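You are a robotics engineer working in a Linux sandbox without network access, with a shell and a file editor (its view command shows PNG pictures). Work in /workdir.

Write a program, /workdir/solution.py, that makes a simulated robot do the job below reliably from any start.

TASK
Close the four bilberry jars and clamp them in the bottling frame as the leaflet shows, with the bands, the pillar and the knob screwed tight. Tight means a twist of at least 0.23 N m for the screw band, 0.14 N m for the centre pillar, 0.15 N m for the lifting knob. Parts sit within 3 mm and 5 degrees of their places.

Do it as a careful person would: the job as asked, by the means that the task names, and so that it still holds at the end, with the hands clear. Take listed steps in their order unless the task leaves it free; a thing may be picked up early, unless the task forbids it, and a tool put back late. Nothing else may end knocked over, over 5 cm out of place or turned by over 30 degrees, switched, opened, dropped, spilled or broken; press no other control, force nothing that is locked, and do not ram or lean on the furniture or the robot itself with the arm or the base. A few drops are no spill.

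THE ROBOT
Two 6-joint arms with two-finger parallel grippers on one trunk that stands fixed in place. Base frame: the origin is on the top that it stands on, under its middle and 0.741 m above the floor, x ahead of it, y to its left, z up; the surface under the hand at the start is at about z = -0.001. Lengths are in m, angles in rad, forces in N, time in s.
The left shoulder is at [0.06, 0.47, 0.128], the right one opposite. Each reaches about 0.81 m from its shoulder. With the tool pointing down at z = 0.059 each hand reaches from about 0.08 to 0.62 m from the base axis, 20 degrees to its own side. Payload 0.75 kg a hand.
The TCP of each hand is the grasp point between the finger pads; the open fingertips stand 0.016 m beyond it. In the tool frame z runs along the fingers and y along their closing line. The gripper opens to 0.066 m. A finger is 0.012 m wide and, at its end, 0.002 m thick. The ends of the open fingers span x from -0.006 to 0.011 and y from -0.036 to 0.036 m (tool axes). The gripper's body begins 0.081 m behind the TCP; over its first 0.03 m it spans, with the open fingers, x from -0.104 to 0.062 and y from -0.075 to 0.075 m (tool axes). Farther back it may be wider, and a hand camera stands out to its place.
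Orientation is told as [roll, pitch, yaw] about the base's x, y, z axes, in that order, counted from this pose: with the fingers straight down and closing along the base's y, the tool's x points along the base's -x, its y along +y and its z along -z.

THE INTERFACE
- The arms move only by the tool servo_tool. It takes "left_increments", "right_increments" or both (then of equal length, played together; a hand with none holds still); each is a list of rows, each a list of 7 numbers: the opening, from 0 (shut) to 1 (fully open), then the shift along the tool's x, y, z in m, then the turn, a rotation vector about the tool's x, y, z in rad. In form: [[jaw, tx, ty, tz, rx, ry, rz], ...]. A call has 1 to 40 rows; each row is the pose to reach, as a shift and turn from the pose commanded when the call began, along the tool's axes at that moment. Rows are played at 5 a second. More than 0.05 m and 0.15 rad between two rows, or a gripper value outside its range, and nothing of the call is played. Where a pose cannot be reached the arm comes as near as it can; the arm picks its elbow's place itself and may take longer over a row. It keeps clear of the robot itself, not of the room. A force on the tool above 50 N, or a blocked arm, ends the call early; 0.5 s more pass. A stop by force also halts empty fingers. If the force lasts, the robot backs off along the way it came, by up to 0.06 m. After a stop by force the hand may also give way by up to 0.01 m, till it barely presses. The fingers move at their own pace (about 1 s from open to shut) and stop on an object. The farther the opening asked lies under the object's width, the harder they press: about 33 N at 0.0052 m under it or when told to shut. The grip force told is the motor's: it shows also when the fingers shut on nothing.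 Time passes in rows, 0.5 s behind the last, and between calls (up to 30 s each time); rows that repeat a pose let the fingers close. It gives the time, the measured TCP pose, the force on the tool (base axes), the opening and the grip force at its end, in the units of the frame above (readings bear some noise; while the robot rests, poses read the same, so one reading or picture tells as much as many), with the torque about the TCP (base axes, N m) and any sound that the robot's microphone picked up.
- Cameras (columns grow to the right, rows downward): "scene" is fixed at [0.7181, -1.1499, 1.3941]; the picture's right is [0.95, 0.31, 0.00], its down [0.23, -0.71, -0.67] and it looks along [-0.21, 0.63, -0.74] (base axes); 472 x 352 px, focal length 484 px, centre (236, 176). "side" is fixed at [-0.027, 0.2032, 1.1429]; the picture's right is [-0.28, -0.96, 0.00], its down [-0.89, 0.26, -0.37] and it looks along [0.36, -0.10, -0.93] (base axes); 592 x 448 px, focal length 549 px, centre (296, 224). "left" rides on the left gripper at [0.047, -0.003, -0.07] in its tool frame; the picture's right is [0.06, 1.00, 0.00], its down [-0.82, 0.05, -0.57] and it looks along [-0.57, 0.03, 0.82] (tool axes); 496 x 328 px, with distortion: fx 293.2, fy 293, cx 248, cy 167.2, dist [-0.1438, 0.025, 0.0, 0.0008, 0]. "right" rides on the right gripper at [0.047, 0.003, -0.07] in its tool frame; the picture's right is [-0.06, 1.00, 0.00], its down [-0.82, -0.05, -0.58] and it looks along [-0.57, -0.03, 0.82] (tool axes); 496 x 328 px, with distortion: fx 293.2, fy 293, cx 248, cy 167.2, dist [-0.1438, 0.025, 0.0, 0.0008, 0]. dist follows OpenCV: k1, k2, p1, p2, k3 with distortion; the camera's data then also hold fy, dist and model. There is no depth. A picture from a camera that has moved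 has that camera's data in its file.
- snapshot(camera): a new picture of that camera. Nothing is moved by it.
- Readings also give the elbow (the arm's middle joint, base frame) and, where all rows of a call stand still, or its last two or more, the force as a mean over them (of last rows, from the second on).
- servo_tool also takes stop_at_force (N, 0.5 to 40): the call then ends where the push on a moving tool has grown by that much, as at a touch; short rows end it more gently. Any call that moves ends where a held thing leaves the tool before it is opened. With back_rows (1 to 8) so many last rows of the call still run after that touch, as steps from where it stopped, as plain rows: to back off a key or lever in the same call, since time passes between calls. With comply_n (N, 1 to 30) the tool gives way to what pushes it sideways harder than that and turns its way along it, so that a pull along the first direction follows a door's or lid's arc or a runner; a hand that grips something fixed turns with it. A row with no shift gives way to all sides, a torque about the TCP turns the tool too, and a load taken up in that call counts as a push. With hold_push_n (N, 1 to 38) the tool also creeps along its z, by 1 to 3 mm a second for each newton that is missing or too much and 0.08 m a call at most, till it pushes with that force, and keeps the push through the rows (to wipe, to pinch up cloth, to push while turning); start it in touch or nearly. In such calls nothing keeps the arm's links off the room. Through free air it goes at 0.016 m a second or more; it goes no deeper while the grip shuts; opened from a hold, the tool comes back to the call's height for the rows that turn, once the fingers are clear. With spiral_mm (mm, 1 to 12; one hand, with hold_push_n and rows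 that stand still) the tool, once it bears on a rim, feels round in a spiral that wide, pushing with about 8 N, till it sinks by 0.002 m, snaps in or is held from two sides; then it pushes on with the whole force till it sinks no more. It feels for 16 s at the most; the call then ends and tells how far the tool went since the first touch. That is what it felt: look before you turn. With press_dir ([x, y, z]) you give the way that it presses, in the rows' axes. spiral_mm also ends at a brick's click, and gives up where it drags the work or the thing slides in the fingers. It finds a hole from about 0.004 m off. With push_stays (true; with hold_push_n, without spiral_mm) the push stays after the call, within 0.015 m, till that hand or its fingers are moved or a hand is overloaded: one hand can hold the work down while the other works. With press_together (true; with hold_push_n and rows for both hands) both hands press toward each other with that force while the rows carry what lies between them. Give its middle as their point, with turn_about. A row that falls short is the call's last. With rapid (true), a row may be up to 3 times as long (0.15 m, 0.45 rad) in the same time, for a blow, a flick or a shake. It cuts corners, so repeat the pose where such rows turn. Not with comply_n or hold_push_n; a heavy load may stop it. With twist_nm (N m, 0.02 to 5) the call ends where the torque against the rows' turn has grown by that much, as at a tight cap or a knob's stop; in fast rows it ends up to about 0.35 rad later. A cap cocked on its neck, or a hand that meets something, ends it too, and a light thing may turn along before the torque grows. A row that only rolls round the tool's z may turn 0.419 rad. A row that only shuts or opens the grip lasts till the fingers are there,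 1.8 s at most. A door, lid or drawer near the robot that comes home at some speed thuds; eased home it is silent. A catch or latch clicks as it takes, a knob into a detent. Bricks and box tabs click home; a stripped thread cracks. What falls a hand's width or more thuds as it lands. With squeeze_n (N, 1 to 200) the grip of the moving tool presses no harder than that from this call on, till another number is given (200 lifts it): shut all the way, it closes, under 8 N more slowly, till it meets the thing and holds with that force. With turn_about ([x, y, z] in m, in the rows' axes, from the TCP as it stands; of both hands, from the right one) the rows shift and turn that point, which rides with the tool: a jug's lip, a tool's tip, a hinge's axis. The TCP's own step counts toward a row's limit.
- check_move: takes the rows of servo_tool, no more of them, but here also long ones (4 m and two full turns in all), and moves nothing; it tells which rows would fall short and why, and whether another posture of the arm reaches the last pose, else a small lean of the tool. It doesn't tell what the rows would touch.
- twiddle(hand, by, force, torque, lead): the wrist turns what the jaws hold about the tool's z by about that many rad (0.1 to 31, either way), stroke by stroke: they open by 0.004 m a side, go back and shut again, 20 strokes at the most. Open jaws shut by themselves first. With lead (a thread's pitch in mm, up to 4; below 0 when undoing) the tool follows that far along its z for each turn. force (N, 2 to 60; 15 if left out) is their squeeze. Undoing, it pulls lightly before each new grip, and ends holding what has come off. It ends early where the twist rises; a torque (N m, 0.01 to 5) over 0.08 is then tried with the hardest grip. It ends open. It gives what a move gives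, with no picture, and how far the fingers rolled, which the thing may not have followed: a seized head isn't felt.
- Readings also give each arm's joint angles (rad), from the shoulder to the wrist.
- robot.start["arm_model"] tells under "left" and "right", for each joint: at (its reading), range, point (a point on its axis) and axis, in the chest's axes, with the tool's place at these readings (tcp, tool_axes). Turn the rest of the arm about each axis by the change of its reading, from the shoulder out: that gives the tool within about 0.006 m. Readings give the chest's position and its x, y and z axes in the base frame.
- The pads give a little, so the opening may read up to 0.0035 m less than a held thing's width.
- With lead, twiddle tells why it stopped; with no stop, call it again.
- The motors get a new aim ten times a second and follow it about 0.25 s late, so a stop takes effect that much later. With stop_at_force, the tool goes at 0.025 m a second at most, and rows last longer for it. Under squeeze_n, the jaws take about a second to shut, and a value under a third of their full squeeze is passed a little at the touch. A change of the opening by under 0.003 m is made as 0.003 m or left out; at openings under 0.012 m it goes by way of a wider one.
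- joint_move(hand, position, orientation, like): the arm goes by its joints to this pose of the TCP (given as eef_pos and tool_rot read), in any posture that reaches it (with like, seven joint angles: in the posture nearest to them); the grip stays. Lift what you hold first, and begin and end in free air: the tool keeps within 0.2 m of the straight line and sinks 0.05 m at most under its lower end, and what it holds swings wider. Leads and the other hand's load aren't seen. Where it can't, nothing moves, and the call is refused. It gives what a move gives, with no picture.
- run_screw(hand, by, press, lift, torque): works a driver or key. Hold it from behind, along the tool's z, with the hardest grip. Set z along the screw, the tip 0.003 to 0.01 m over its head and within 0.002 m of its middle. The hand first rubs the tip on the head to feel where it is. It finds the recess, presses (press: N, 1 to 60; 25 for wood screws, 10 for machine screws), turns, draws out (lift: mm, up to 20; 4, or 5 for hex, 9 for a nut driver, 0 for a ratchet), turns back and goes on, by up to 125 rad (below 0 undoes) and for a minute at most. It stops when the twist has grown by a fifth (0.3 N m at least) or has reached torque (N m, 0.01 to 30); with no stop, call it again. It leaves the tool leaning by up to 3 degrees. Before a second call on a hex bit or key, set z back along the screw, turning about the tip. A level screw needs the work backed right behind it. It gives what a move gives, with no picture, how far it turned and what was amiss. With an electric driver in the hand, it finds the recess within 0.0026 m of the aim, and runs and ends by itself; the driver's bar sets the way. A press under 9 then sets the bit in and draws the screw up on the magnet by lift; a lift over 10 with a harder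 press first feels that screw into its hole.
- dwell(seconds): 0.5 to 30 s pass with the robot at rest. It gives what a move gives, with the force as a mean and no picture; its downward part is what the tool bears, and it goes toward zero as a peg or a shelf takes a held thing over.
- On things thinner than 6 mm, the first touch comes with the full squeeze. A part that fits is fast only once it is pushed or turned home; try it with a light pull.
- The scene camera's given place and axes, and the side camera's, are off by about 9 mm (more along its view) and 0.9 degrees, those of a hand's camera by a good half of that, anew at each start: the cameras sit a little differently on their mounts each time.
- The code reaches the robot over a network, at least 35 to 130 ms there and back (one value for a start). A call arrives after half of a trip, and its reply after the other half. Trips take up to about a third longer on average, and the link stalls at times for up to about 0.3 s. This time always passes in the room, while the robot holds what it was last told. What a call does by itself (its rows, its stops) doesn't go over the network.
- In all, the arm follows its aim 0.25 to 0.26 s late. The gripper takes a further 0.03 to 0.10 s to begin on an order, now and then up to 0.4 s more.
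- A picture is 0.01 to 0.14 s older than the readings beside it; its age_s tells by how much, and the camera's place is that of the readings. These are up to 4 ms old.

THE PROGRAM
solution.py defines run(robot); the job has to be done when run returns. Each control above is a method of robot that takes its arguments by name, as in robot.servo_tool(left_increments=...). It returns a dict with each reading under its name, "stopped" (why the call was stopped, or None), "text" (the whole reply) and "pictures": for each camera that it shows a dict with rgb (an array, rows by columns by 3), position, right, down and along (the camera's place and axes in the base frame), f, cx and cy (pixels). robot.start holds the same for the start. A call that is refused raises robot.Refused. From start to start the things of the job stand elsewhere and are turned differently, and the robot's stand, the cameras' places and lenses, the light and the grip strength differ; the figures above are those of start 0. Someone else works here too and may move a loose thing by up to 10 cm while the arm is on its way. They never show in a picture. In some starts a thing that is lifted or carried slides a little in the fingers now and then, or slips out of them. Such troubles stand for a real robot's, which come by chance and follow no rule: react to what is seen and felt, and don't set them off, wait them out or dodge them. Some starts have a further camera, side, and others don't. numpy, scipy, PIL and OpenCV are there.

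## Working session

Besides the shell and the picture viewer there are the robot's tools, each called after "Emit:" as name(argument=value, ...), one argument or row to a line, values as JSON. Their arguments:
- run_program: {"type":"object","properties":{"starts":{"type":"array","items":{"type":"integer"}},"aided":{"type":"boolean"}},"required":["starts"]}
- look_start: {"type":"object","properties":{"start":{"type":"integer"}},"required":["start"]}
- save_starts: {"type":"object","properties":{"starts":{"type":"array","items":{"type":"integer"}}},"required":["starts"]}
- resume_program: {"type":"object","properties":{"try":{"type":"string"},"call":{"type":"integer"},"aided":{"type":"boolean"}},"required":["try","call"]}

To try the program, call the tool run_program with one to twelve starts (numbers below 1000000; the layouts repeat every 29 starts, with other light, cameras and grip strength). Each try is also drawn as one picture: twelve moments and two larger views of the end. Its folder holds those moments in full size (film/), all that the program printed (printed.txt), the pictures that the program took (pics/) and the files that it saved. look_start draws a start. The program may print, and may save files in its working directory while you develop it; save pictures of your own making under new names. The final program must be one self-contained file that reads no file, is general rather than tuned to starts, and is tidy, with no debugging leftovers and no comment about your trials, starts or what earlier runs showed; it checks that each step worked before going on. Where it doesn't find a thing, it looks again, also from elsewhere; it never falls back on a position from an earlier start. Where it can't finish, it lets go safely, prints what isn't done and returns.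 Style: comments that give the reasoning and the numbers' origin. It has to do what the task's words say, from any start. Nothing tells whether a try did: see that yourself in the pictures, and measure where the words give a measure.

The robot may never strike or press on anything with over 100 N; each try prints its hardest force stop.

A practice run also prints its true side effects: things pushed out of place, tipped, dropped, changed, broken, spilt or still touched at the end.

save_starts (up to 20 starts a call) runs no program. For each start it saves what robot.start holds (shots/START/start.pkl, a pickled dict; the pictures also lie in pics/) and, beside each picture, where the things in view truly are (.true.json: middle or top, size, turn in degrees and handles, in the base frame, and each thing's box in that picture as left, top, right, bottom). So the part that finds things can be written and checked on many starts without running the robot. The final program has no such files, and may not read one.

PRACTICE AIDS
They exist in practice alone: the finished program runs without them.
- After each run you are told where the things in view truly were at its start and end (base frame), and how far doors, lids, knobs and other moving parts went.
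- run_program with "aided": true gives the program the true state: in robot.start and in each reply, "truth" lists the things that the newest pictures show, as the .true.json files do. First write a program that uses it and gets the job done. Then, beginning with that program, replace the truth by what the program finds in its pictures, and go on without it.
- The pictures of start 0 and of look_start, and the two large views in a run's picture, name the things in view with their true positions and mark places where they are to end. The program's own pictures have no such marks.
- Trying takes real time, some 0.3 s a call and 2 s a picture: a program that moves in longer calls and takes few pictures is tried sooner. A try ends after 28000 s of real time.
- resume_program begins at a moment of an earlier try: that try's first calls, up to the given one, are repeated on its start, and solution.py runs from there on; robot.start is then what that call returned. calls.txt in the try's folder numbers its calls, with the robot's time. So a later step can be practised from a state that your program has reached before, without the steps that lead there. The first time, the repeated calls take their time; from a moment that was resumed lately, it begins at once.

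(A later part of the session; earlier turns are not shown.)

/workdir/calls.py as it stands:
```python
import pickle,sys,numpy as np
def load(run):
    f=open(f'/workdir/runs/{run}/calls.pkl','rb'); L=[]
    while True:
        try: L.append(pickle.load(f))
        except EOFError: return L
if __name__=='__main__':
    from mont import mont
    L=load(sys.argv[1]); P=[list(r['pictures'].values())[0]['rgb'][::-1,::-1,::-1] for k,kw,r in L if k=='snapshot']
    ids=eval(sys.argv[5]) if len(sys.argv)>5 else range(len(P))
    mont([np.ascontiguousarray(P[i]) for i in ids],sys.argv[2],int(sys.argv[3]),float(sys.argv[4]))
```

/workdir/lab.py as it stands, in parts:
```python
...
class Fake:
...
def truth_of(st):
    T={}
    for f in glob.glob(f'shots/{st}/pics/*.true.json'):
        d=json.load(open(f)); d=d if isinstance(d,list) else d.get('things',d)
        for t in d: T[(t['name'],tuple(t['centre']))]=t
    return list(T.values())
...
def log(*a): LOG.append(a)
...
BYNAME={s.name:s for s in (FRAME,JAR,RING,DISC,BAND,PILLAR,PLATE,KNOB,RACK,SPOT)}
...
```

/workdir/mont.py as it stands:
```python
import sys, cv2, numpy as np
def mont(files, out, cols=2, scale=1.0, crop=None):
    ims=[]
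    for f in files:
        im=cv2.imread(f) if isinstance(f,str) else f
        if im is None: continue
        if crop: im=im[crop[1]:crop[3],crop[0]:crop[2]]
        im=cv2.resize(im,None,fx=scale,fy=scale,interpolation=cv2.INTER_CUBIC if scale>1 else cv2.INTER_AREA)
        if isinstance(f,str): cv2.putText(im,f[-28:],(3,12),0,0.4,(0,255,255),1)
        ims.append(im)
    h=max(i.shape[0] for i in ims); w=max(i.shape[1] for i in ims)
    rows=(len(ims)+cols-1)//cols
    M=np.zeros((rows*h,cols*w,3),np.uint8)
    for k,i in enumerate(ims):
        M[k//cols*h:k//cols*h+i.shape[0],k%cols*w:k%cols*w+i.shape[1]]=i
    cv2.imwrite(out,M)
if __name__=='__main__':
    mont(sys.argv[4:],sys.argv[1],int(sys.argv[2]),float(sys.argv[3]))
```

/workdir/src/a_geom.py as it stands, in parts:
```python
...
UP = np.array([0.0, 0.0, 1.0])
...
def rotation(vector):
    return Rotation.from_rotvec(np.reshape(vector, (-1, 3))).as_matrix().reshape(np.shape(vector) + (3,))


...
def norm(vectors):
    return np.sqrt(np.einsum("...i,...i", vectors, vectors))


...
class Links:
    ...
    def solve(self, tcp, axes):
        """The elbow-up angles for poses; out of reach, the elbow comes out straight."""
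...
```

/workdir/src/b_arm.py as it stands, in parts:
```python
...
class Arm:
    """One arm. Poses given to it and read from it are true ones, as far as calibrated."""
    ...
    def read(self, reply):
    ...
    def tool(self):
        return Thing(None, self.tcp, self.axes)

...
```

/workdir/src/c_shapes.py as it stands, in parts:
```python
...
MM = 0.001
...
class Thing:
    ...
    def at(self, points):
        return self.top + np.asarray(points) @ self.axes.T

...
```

View /workdir/runs/040_start16/film.png

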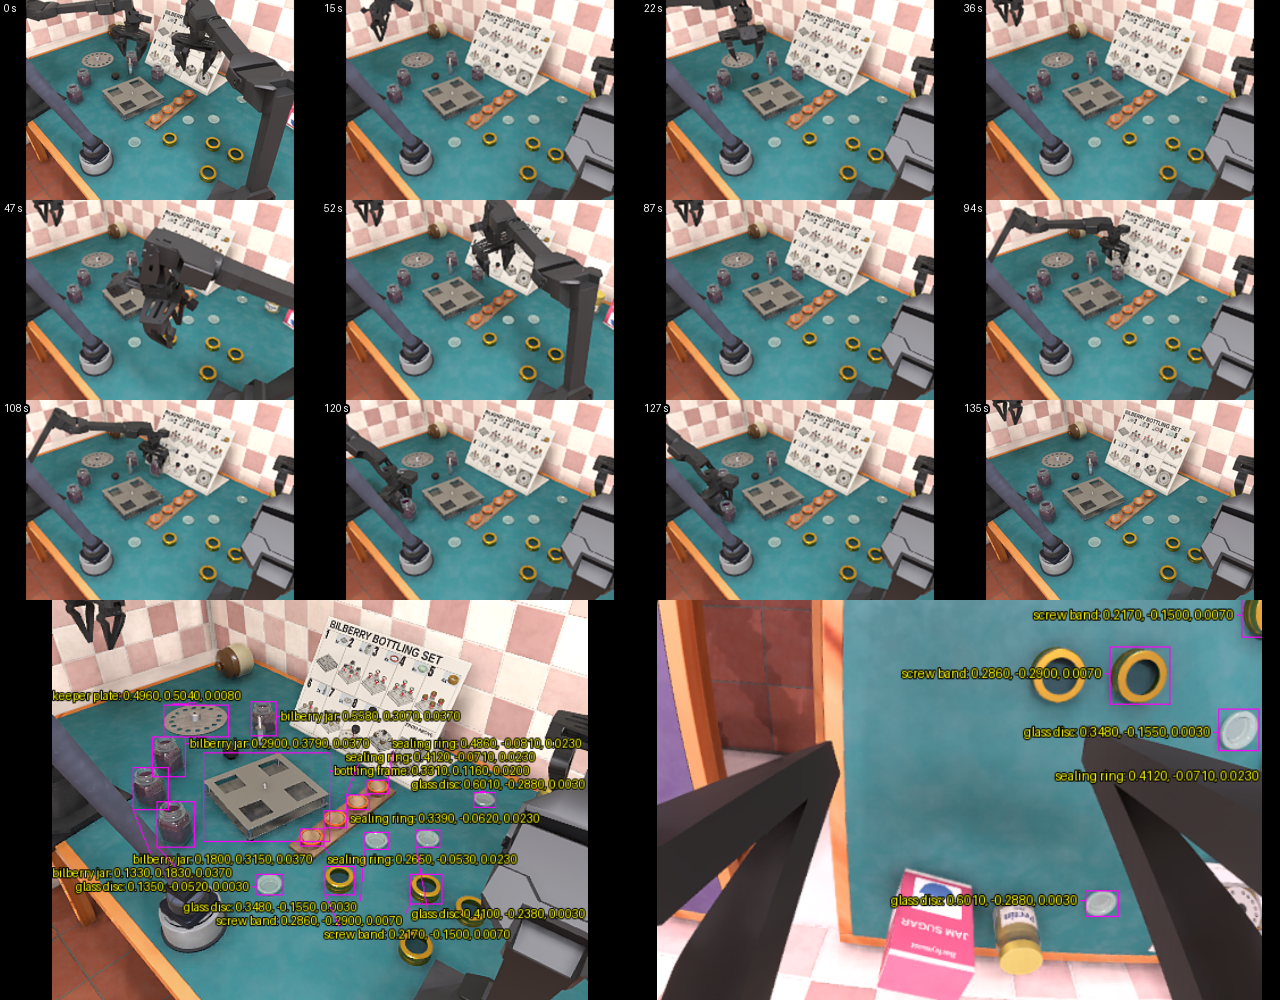

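```bash
cd /workdir && cat >> lab.py <<'E'
def rows_of(L,i,name):
    a=Arm(Fake(L[0][2]),name); j=i-1
    while name+'_eef_pos' not in L[j][2]: j-=1
    a.read(L[j][2]); p,R=a.read_pose; print('from',p*1e3,a.angles)
    for row in np.array(L[i][1][name+'_increments']): P=(p+R@row[1:4],R@rotation(row[4:])); print('  ',(P[0]*1e3).round(),a.links.solve(*P))
    a.read(L[i][2]); print('to',a.read_pose[0]*1e3,a.angles,L[i][2]['time']-L[j][2]['time'])
def job_of(run,call):
    class U(pickle.Unpickler):
        def persistent_load(s,p): return None if p=='robot' else globals()[p[6:]] if p.startswith('class ') else BYNAME[p]
    return U(open(f'/workdir/runs/{run}/job{call}.pkl','rb')).load()
E
python3 - <<'E'
from lab import *
L=load('040_start16'); rows_of(L,60,'left'); rows_of(L,61,'left'); print(L[61][2]['text'][:700])
E
python3 mont.py /tmp/m.jpg 2 1.5 runs/040_start16/film/0[78]*.png
```

```text
from [524.2 122.6  51. ] [-0.69  0.9   0.93  0.17  1.07 -0.7 ]
   [525. 123.  55.] [-0.69  0.9   0.92  0.18  1.08 -0.71]
   [526. 122.  68.] [-0.69  0.88  0.91  0.17  1.08 -0.7 ]
   [526. 122.  71.] [-0.69  0.87  0.91  0.17  1.09 -0.7 ]
   [526. 122.  74.] [-0.69  0.87  0.9   0.17  1.1  -0.7 ]
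   [525. 122.  77.] [-0.69  0.87  0.9   0.17  1.11 -0.7 ]
   [525. 122.  83.] [-0.69  0.86  0.89  0.17  1.12 -0.69]
   [525. 122.  91.] [-0.69  0.86  0.87  0.16  1.15 -0.69]
   [525. 122. 101.] [-0.69  0.85  0.85  0.16  1.17 -0.68]
   [524. 122. 115.] [-0.69  0.84  0.82  0.16  1.21 -0.67]
   [524. 122. 115.] [-0.69  0.84  0.82  0.16  1.21 -0.67]
to [522.1 124.2  85.4] [-0.69  0.88  0.84  0.16  1.2  -0.68] 2.5999999999999943
from [522.1 124.2  85.4] [-0.69  0.88  0.84  0.16  1.2  -0.68]
   [522. 126. 102.] [-0.69  0.88  0.78  0.16  1.27 -0.66]
   [522. 125. 126.] [-0.69  0.87  0.71  0.15  1.35 -0.65]
   [522. 125. 124.] [-0.69  0.92  0.62  0.15  1.43 -0.63]
   [523. 124. 149.] [-0.69  0.94  0.51  0.15  1.52 -0.62]
   [523. 123. 173.] [-0.69  0.98  0.36  0.15  1.64 -0.6 ]
   [490. 110. 195.] [-0.75  0.83  0.56  0.15  1.55 -0.64]
   [460.  98. 195.] [-0.81  0.75  0.7   0.15  1.49 -0.66]
   [429.  89. 195.] [-0.86  0.68  0.82  0.16  1.45 -0.69]
   [398.  82. 195.] [-0.91  0.61  0.92  0.16  1.42 -0.72]
   [368.  77. 196.] [-0.97  0.55  1.01  0.16  1.39 -0.74]
   [337.  75. 196.] [-1.02  0.5   1.1   0.16  1.36 -0.77]
   [308.  74. 197.] [-1.08  0.44  1.17  0.16  1.34 -0.79]
   [279.  75. 197.] [-1.13  0.39  1.25  0.16  1.33 -0.81]
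   [279.  74. 161.] [-1.14  0.43  1.3   0.17  1.27 -0.83]
   [278.  75. 142.] [-1.14  0.44  1.35  0.17  1.21 -0.84]
   [278.  75. 142.] [-1.14  0.44  1.35  0.17  1.21 -0.84]
to [459.   94.5 137.4] [-0.81  0.85  0.7   0.16  1.5  -0.66] 2.4000000000000057
time: 110.2
left_eef_pos: [0.459, 0.0945, 0.1374]
left_tool_rot: [0.075, -0.164, -0.159]
left_wrist_force: [-8.4, 10.2, -7.4]
left_moment: [-0.24, -0.04, 0.01]
left_gripper_width: 0.0517
left_grasp_force: 32.7
left_joint angles: [0.813, 0.658, 0.0, 0.895, -0.159, 1.504, 0.663]
left_elbow: [0.2189, 0.3019, 0.3292]
right_eef_pos: [0.2607, -0.4671, 0.2999]
right_tool_rot: [0.065, 0.089, 0.014]
right_wrist_force: [1.6, -0.3, 1.9]
right_moment: [0.05, 0.17, 0.0]
right_gripper_width: 0.066
right_grasp_force: 0.0
right_joint angles: [-0.045, -0.435, 0.0, 1.758, 0.063, 1.909, -0.038]
right_elbow: [-0.012, -0.467, 0.4251]
left joints allow a turn about the tool's z of: [3.665, -2.269]
chest position:
```

View /tmp/m.jpg

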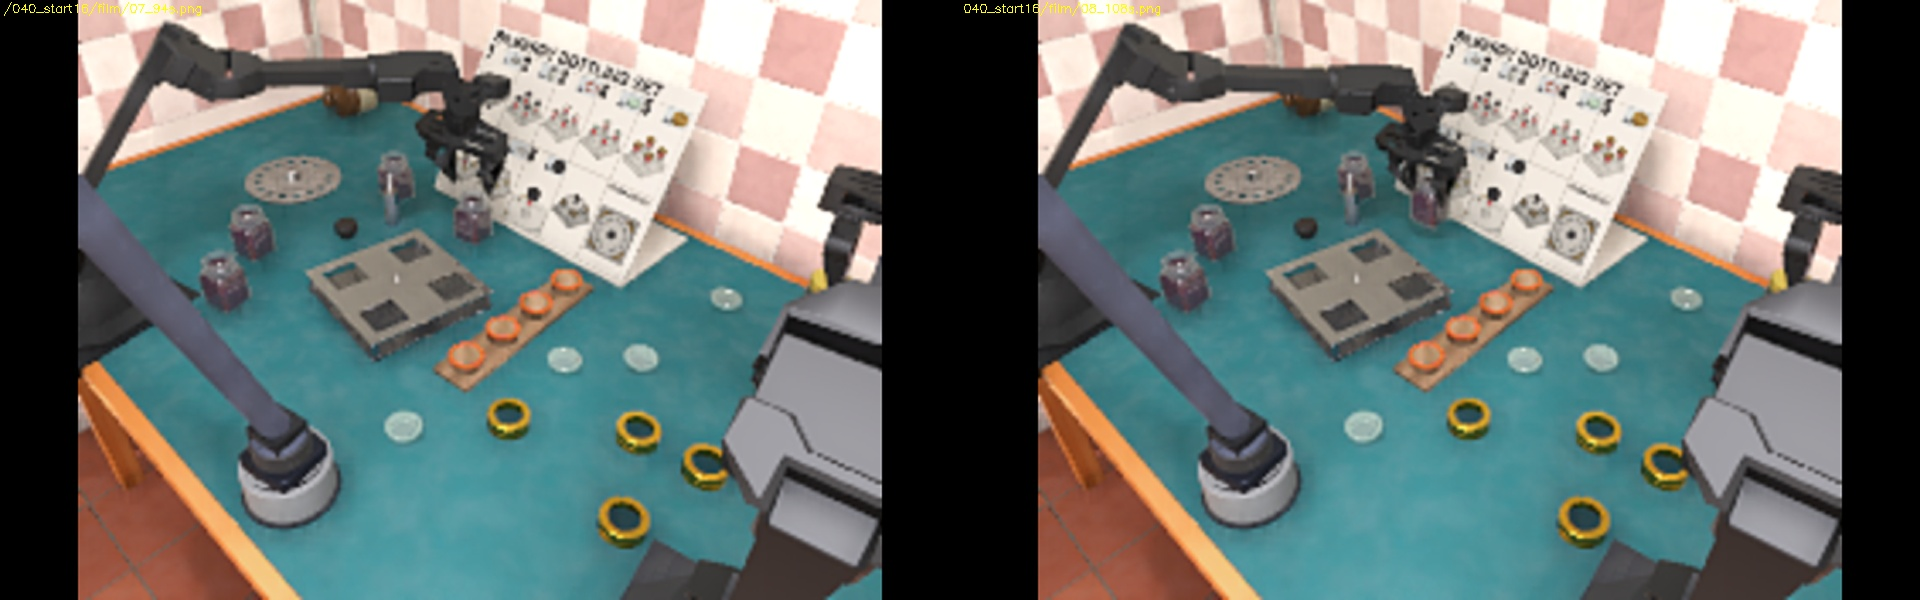

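```bash
cd /workdir && python3 - <<'E'
from lab import *
ims=[]
for s in range(40):
    d=pickle.load(open(f'shots/{s}/start.pkl','rb'))
    if 'side' not in d['pictures'] or len(ims)>=8: continue
    for cam,n in (('side','right'),('scene','right')):
        p=d['pictures'][cam]; a=Arm(Fake(d),n); R=np.column_stack([p[k] for k in('right','down','along')])
        def pr(P): X=(a.tool.at(np.array(P)*MM)-p['position'])@R; return X[:,:2]/X[:,2:]*p['f']+[p['cx'],p['cy']]
        c=pr([(-20,0,-90)])[0]; k=370/(p['f']*.26/norm(a.tcp+.1*UP-p['position'])); M=np.array([[k,0,185-k*c[0]],[0,k,185-k*c[1]]])
        im=cv2.warpAffine((255*(p['rgb'][...,::-1]/255.)**.55).astype('u1'),M,(370,370),flags=cv2.INTER_CUBIC)
        cv2.polylines(im,[(pr([(-104,-75,-95),(62,-75,-95),(62,75,-95),(-104,75,-95)])*k+M[:,2]).astype('i4')],True,(0,255,255),1); ims.append(im)
mont(ims,'/tmp/m.jpg',4,1)
E
W=130 ./lg 040_start4 '^(72[0-9]|73[01]) .*(pose|held|frame|target|STIR)|held lift'; W=130 ./lg 040_start5 '^1[67].*(=====|pose|held|frame|target|STIR|RESULT|PUT)'
```

```text
721 SEE 107 held screw band sup 0.75 seen 0.93 d [0.2 0.08 -0.01] [-0.05 -1.18 0.25]
721 SEE 108 frame frame sup 0.98 seen 0.17 d [-0.71 0.54 -0.15] [-1.01 0.23 0.13]
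721 SEE 109 target glass disc sup 0.71 seen 0.74 d [0.64 0.42 0.99] [0. 0. 0.]
730 pose [-0.16 -0.67 12.49] tilt [30. 8.] F [-2. 9. 2.] w 0.0517
730 pose [-0.16 -0.67 12.49] tilt [30. 8.] F [-2. 9. 2.] w 0.0517
731 pose [1.49 -0.69 11.19] tilt [-2. 7.] F [1. 1. 9.] w 0.0517
1004 SEE 137 held lifting knob sup 0.53 seen 0.95 d [0.05 0.45 -0.78] [-0.09 3.6 0.08]
1032 SEE 140 held lifting knob sup 0.53 seen 0.95 d [0.59 0.48 -0.57] [0.37 3.25 0.01]
1061 SEE 143 held lifting knob sup 0.49 seen 0.95 d [0.12 0.34 -0.27] [0.06 5.37 0.07]
1090 SEE 146 held lifting knob sup 0.51 seen 0.95 d [0.18 0.4 -0.77] [0.12 3.95 0.03]
1119 SEE 149 held lifting knob sup 0.57 seen 0.95 d [0.1 0.31 -0.57] [0.11 5.03 0.02]
170 SEE 26 held screw band sup 0.77 seen 0.88 d [0.14 0.14 0.95] [-0.65 41.07 0.13]
170 SEE 27 frame frame sup 1.00 seen 0.18 d [-0.31 0.23 -0.21] [-0.4 0.99 1.4]
170 SEE 28 target glass disc sup 0.75 seen 0.78 d [-0.07 0.18 0.55] [0. 0. 0.]
174 pose [0.62 0.54 13.15] tilt [-8. -21.] F [1. 2. 6.] w 0.0513
174 pose [0.62 0.54 13.15] tilt [-8. -21.] F [1. 2. 6.] w 0.0513
175 pose [1.06 0.14 11.98] tilt [-5. -2.] F [-6. -14. 3.] w 0.0513
```

View /tmp/m.jpg

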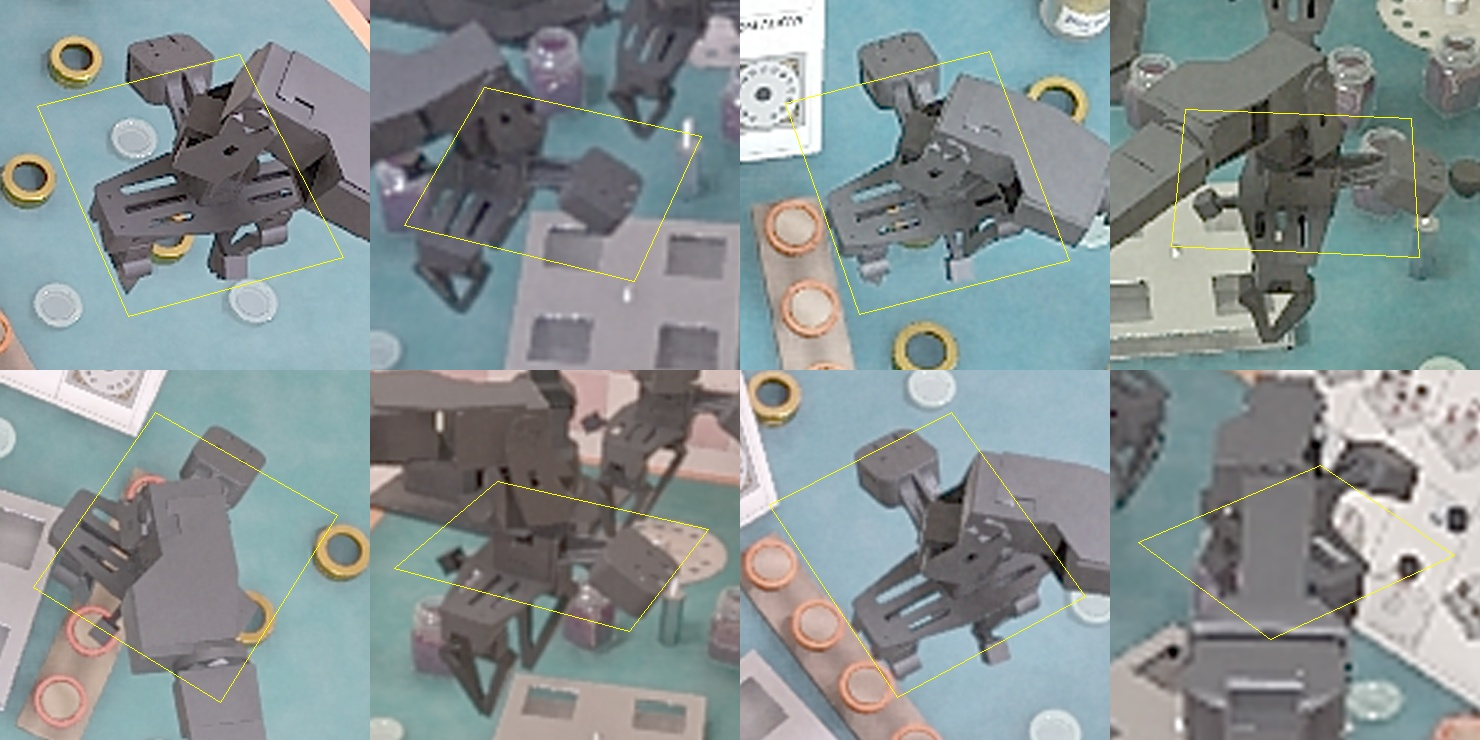

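```bash
cd /workdir && W=120 ./lg 040_start12 '^(5[2-9][0-9]|6[01][0-9]) .*(=====|shut|SEE.*(take|held))' zzz | head -16; python3 - <<'E'
from lab import *
print({(t['name'],t['tilt']) for s in range(40) for t in truth_of(s)})
for r in sorted(glob.glob('runs/040*')):
    f=sorted(glob.glob(r+'/job*.pkl'),key=lambda x:int(x.split('job')[1][:-4]))
    if not f: continue
    j=job_of(r[5:],int(f[0].split('job')[1][:-4])); T=pickle.load(open(r+'/calls.pkl','rb'))[2]['truth']; fr=[t for t in T if 'frame' in t['name']][0]
    print(r[9:],'table %.1f true %.0f'%(j.scene.table*1e3,fr['foot_top_z'][0]*1e3),end=' ')
    cur=''
    for l in open(r+'/log.txt'):
        if '=====' in l: cur=l
        if 'shut' in l and 'ring' in cur: z=float(l.split(']')[0].split()[-1]); print(('L' if 'left' in cur else 'R')+('c' if float(l.split()[-2])>.03 else 'w')+'%.1f'%z,end=' ')
    print()
E
python3 mont.py /tmp/m.jpg 4 0.4 $(for s in "21 39[0-3]" "21 24[09]" "12 52[0-9]" "23 2[67][0-9]" "23 5[23][0-9]" "6 22[0-7]"; do set -- $s; grep -E "^$2 SEE" runs/040_start$1/log.txt | tail -2| awk -v s=$1 '{printf "runs/040_start%s/seen/%03d.jpg ",s,$3}'; done)
```

```text
523 ===== glass disc left lean 0.05 cost 0.5897 [158. 86. 12.51] [408.59 83.85 94.71]
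525 SEE 90 take glass disc sup 0.68 seen 1.00 d [1.9 -0.94 1.01] [0. 0. 0.]
527 SEE 91 take glass disc sup 0.83 seen 1.00 d [-0.87 -0.01 0.4] [0. 0. 0.]
532 shut [0.74 1.04 -0.36] [-1. 1. -2.] 0 11.9
536 ===== glass disc left lean 0.05 cost 0.5891 [157.05 86.94 11.04] [408.59 83.85 94.71]
538 SEE 92 take glass disc sup 0.73 seen 1.00 d [0.56 -11.42 0.83] [0. 0. 0.]
540 SEE 93 take glass disc sup 0.83 seen 1.00 d [0.11 0.09 -0.11] [0. 0. 0.]
545 shut [0.04 0.24 0.37] [-1. -1. 0.] 0.0444 13.2
557 ===== glass disc left lean 0.05 cost 0.6031 [140.13 86.23 12.51] [408.59 83.85 94.71]
559 SEE 94 take glass disc sup 0.65 seen 1.00 d [1.48 1.03 1.] [0. 0. 0.]
561 SEE 95 take glass disc sup 0.97 seen 1.00 d [-0.57 -0.32 0.3] [0. 0. 0.]
567 shut [0.34 0.06 -0.16] [0. 1. -1.] 0 16
571 ===== glass disc left lean 0.05 cost 0.6026 [140.59 87.24 11.16] [408.59 83.85 94.71]
573 SEE 96 take glass disc sup 0.76 seen 1.00 d [-1.15 0.34 1.26] [0. 0. 0.]
575 SEE 97 take glass disc sup 0.97 seen 1.00 d [0.87 -0.29 -1.33] [0. 0. 0.]
581 shut [0.46 0.31 0.64] [0. 0. -2.] 0 4.1
{('sealing ring', 0), ('glass disc', 0), ('keeper plate', 0), ('bottling frame', 0), ('screw band', 0), ('bilberry jar', 0)}
start10 table -2.4 true -6 Rc3.1 Rw-0.3 Rc2.5 Lw1.3 Rc2.6 Lw1.3 Rc3.4 Lw2.8 
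start12 table 0.5 true -4 Rc3.2 Rw0.1 Rc3.6 Rw-0.8 Rc2.6 Lw4.7 Rc3.4 Lw5.8 
start15 table -1.8 true -2 
start16 table -4.3 true -3 
start18 table -0.7 true -4 Rc3.1 Lw2.6 Rc3.6 Rw-2.1 Lc2.9 Lw2.5 Rc3.1 Lw3.0 
start19 table -2.3 true -3 Rc2.6 Rw-1.2 Rc2.2 Lw1.8 Rc2.1 Lw1.4 Rc0.8 Lw2.5 
start21 table -6.2 true -8 Lc4.7 Lw4.2 Lc4.4 Lw5.2 Lc6.9 Lw4.5 Rc-0.5 Lw4.3 
start23 table 2.9 true 0 Rc4.0 Rw0.2 Rc3.6 Rw0.5 Rc2.8 Rw0.5 Rc3.4 Lw3.7 Rw4.5 Rw2.5 Rw3.5 Rw5.4 Rw4.7 Rw4.4 Rw5.3 
start4 table -1.0 true -3 Rc2.6 Lw2.3 Rc2.5 Lw2.4 Rc2.6 Lw2.4 Rc3.0 Lw1.8 
start6 table -7.4 true -10 Rc4.2 Lw3.9 Lw3.3 Lw3.6 Rc4.2 Lw3.2 Lw6.1 Lw3.5 Rc3.9 Lw2.6 Rc4.1 Lw3.8 
start9 table -1.5 true -1 
```

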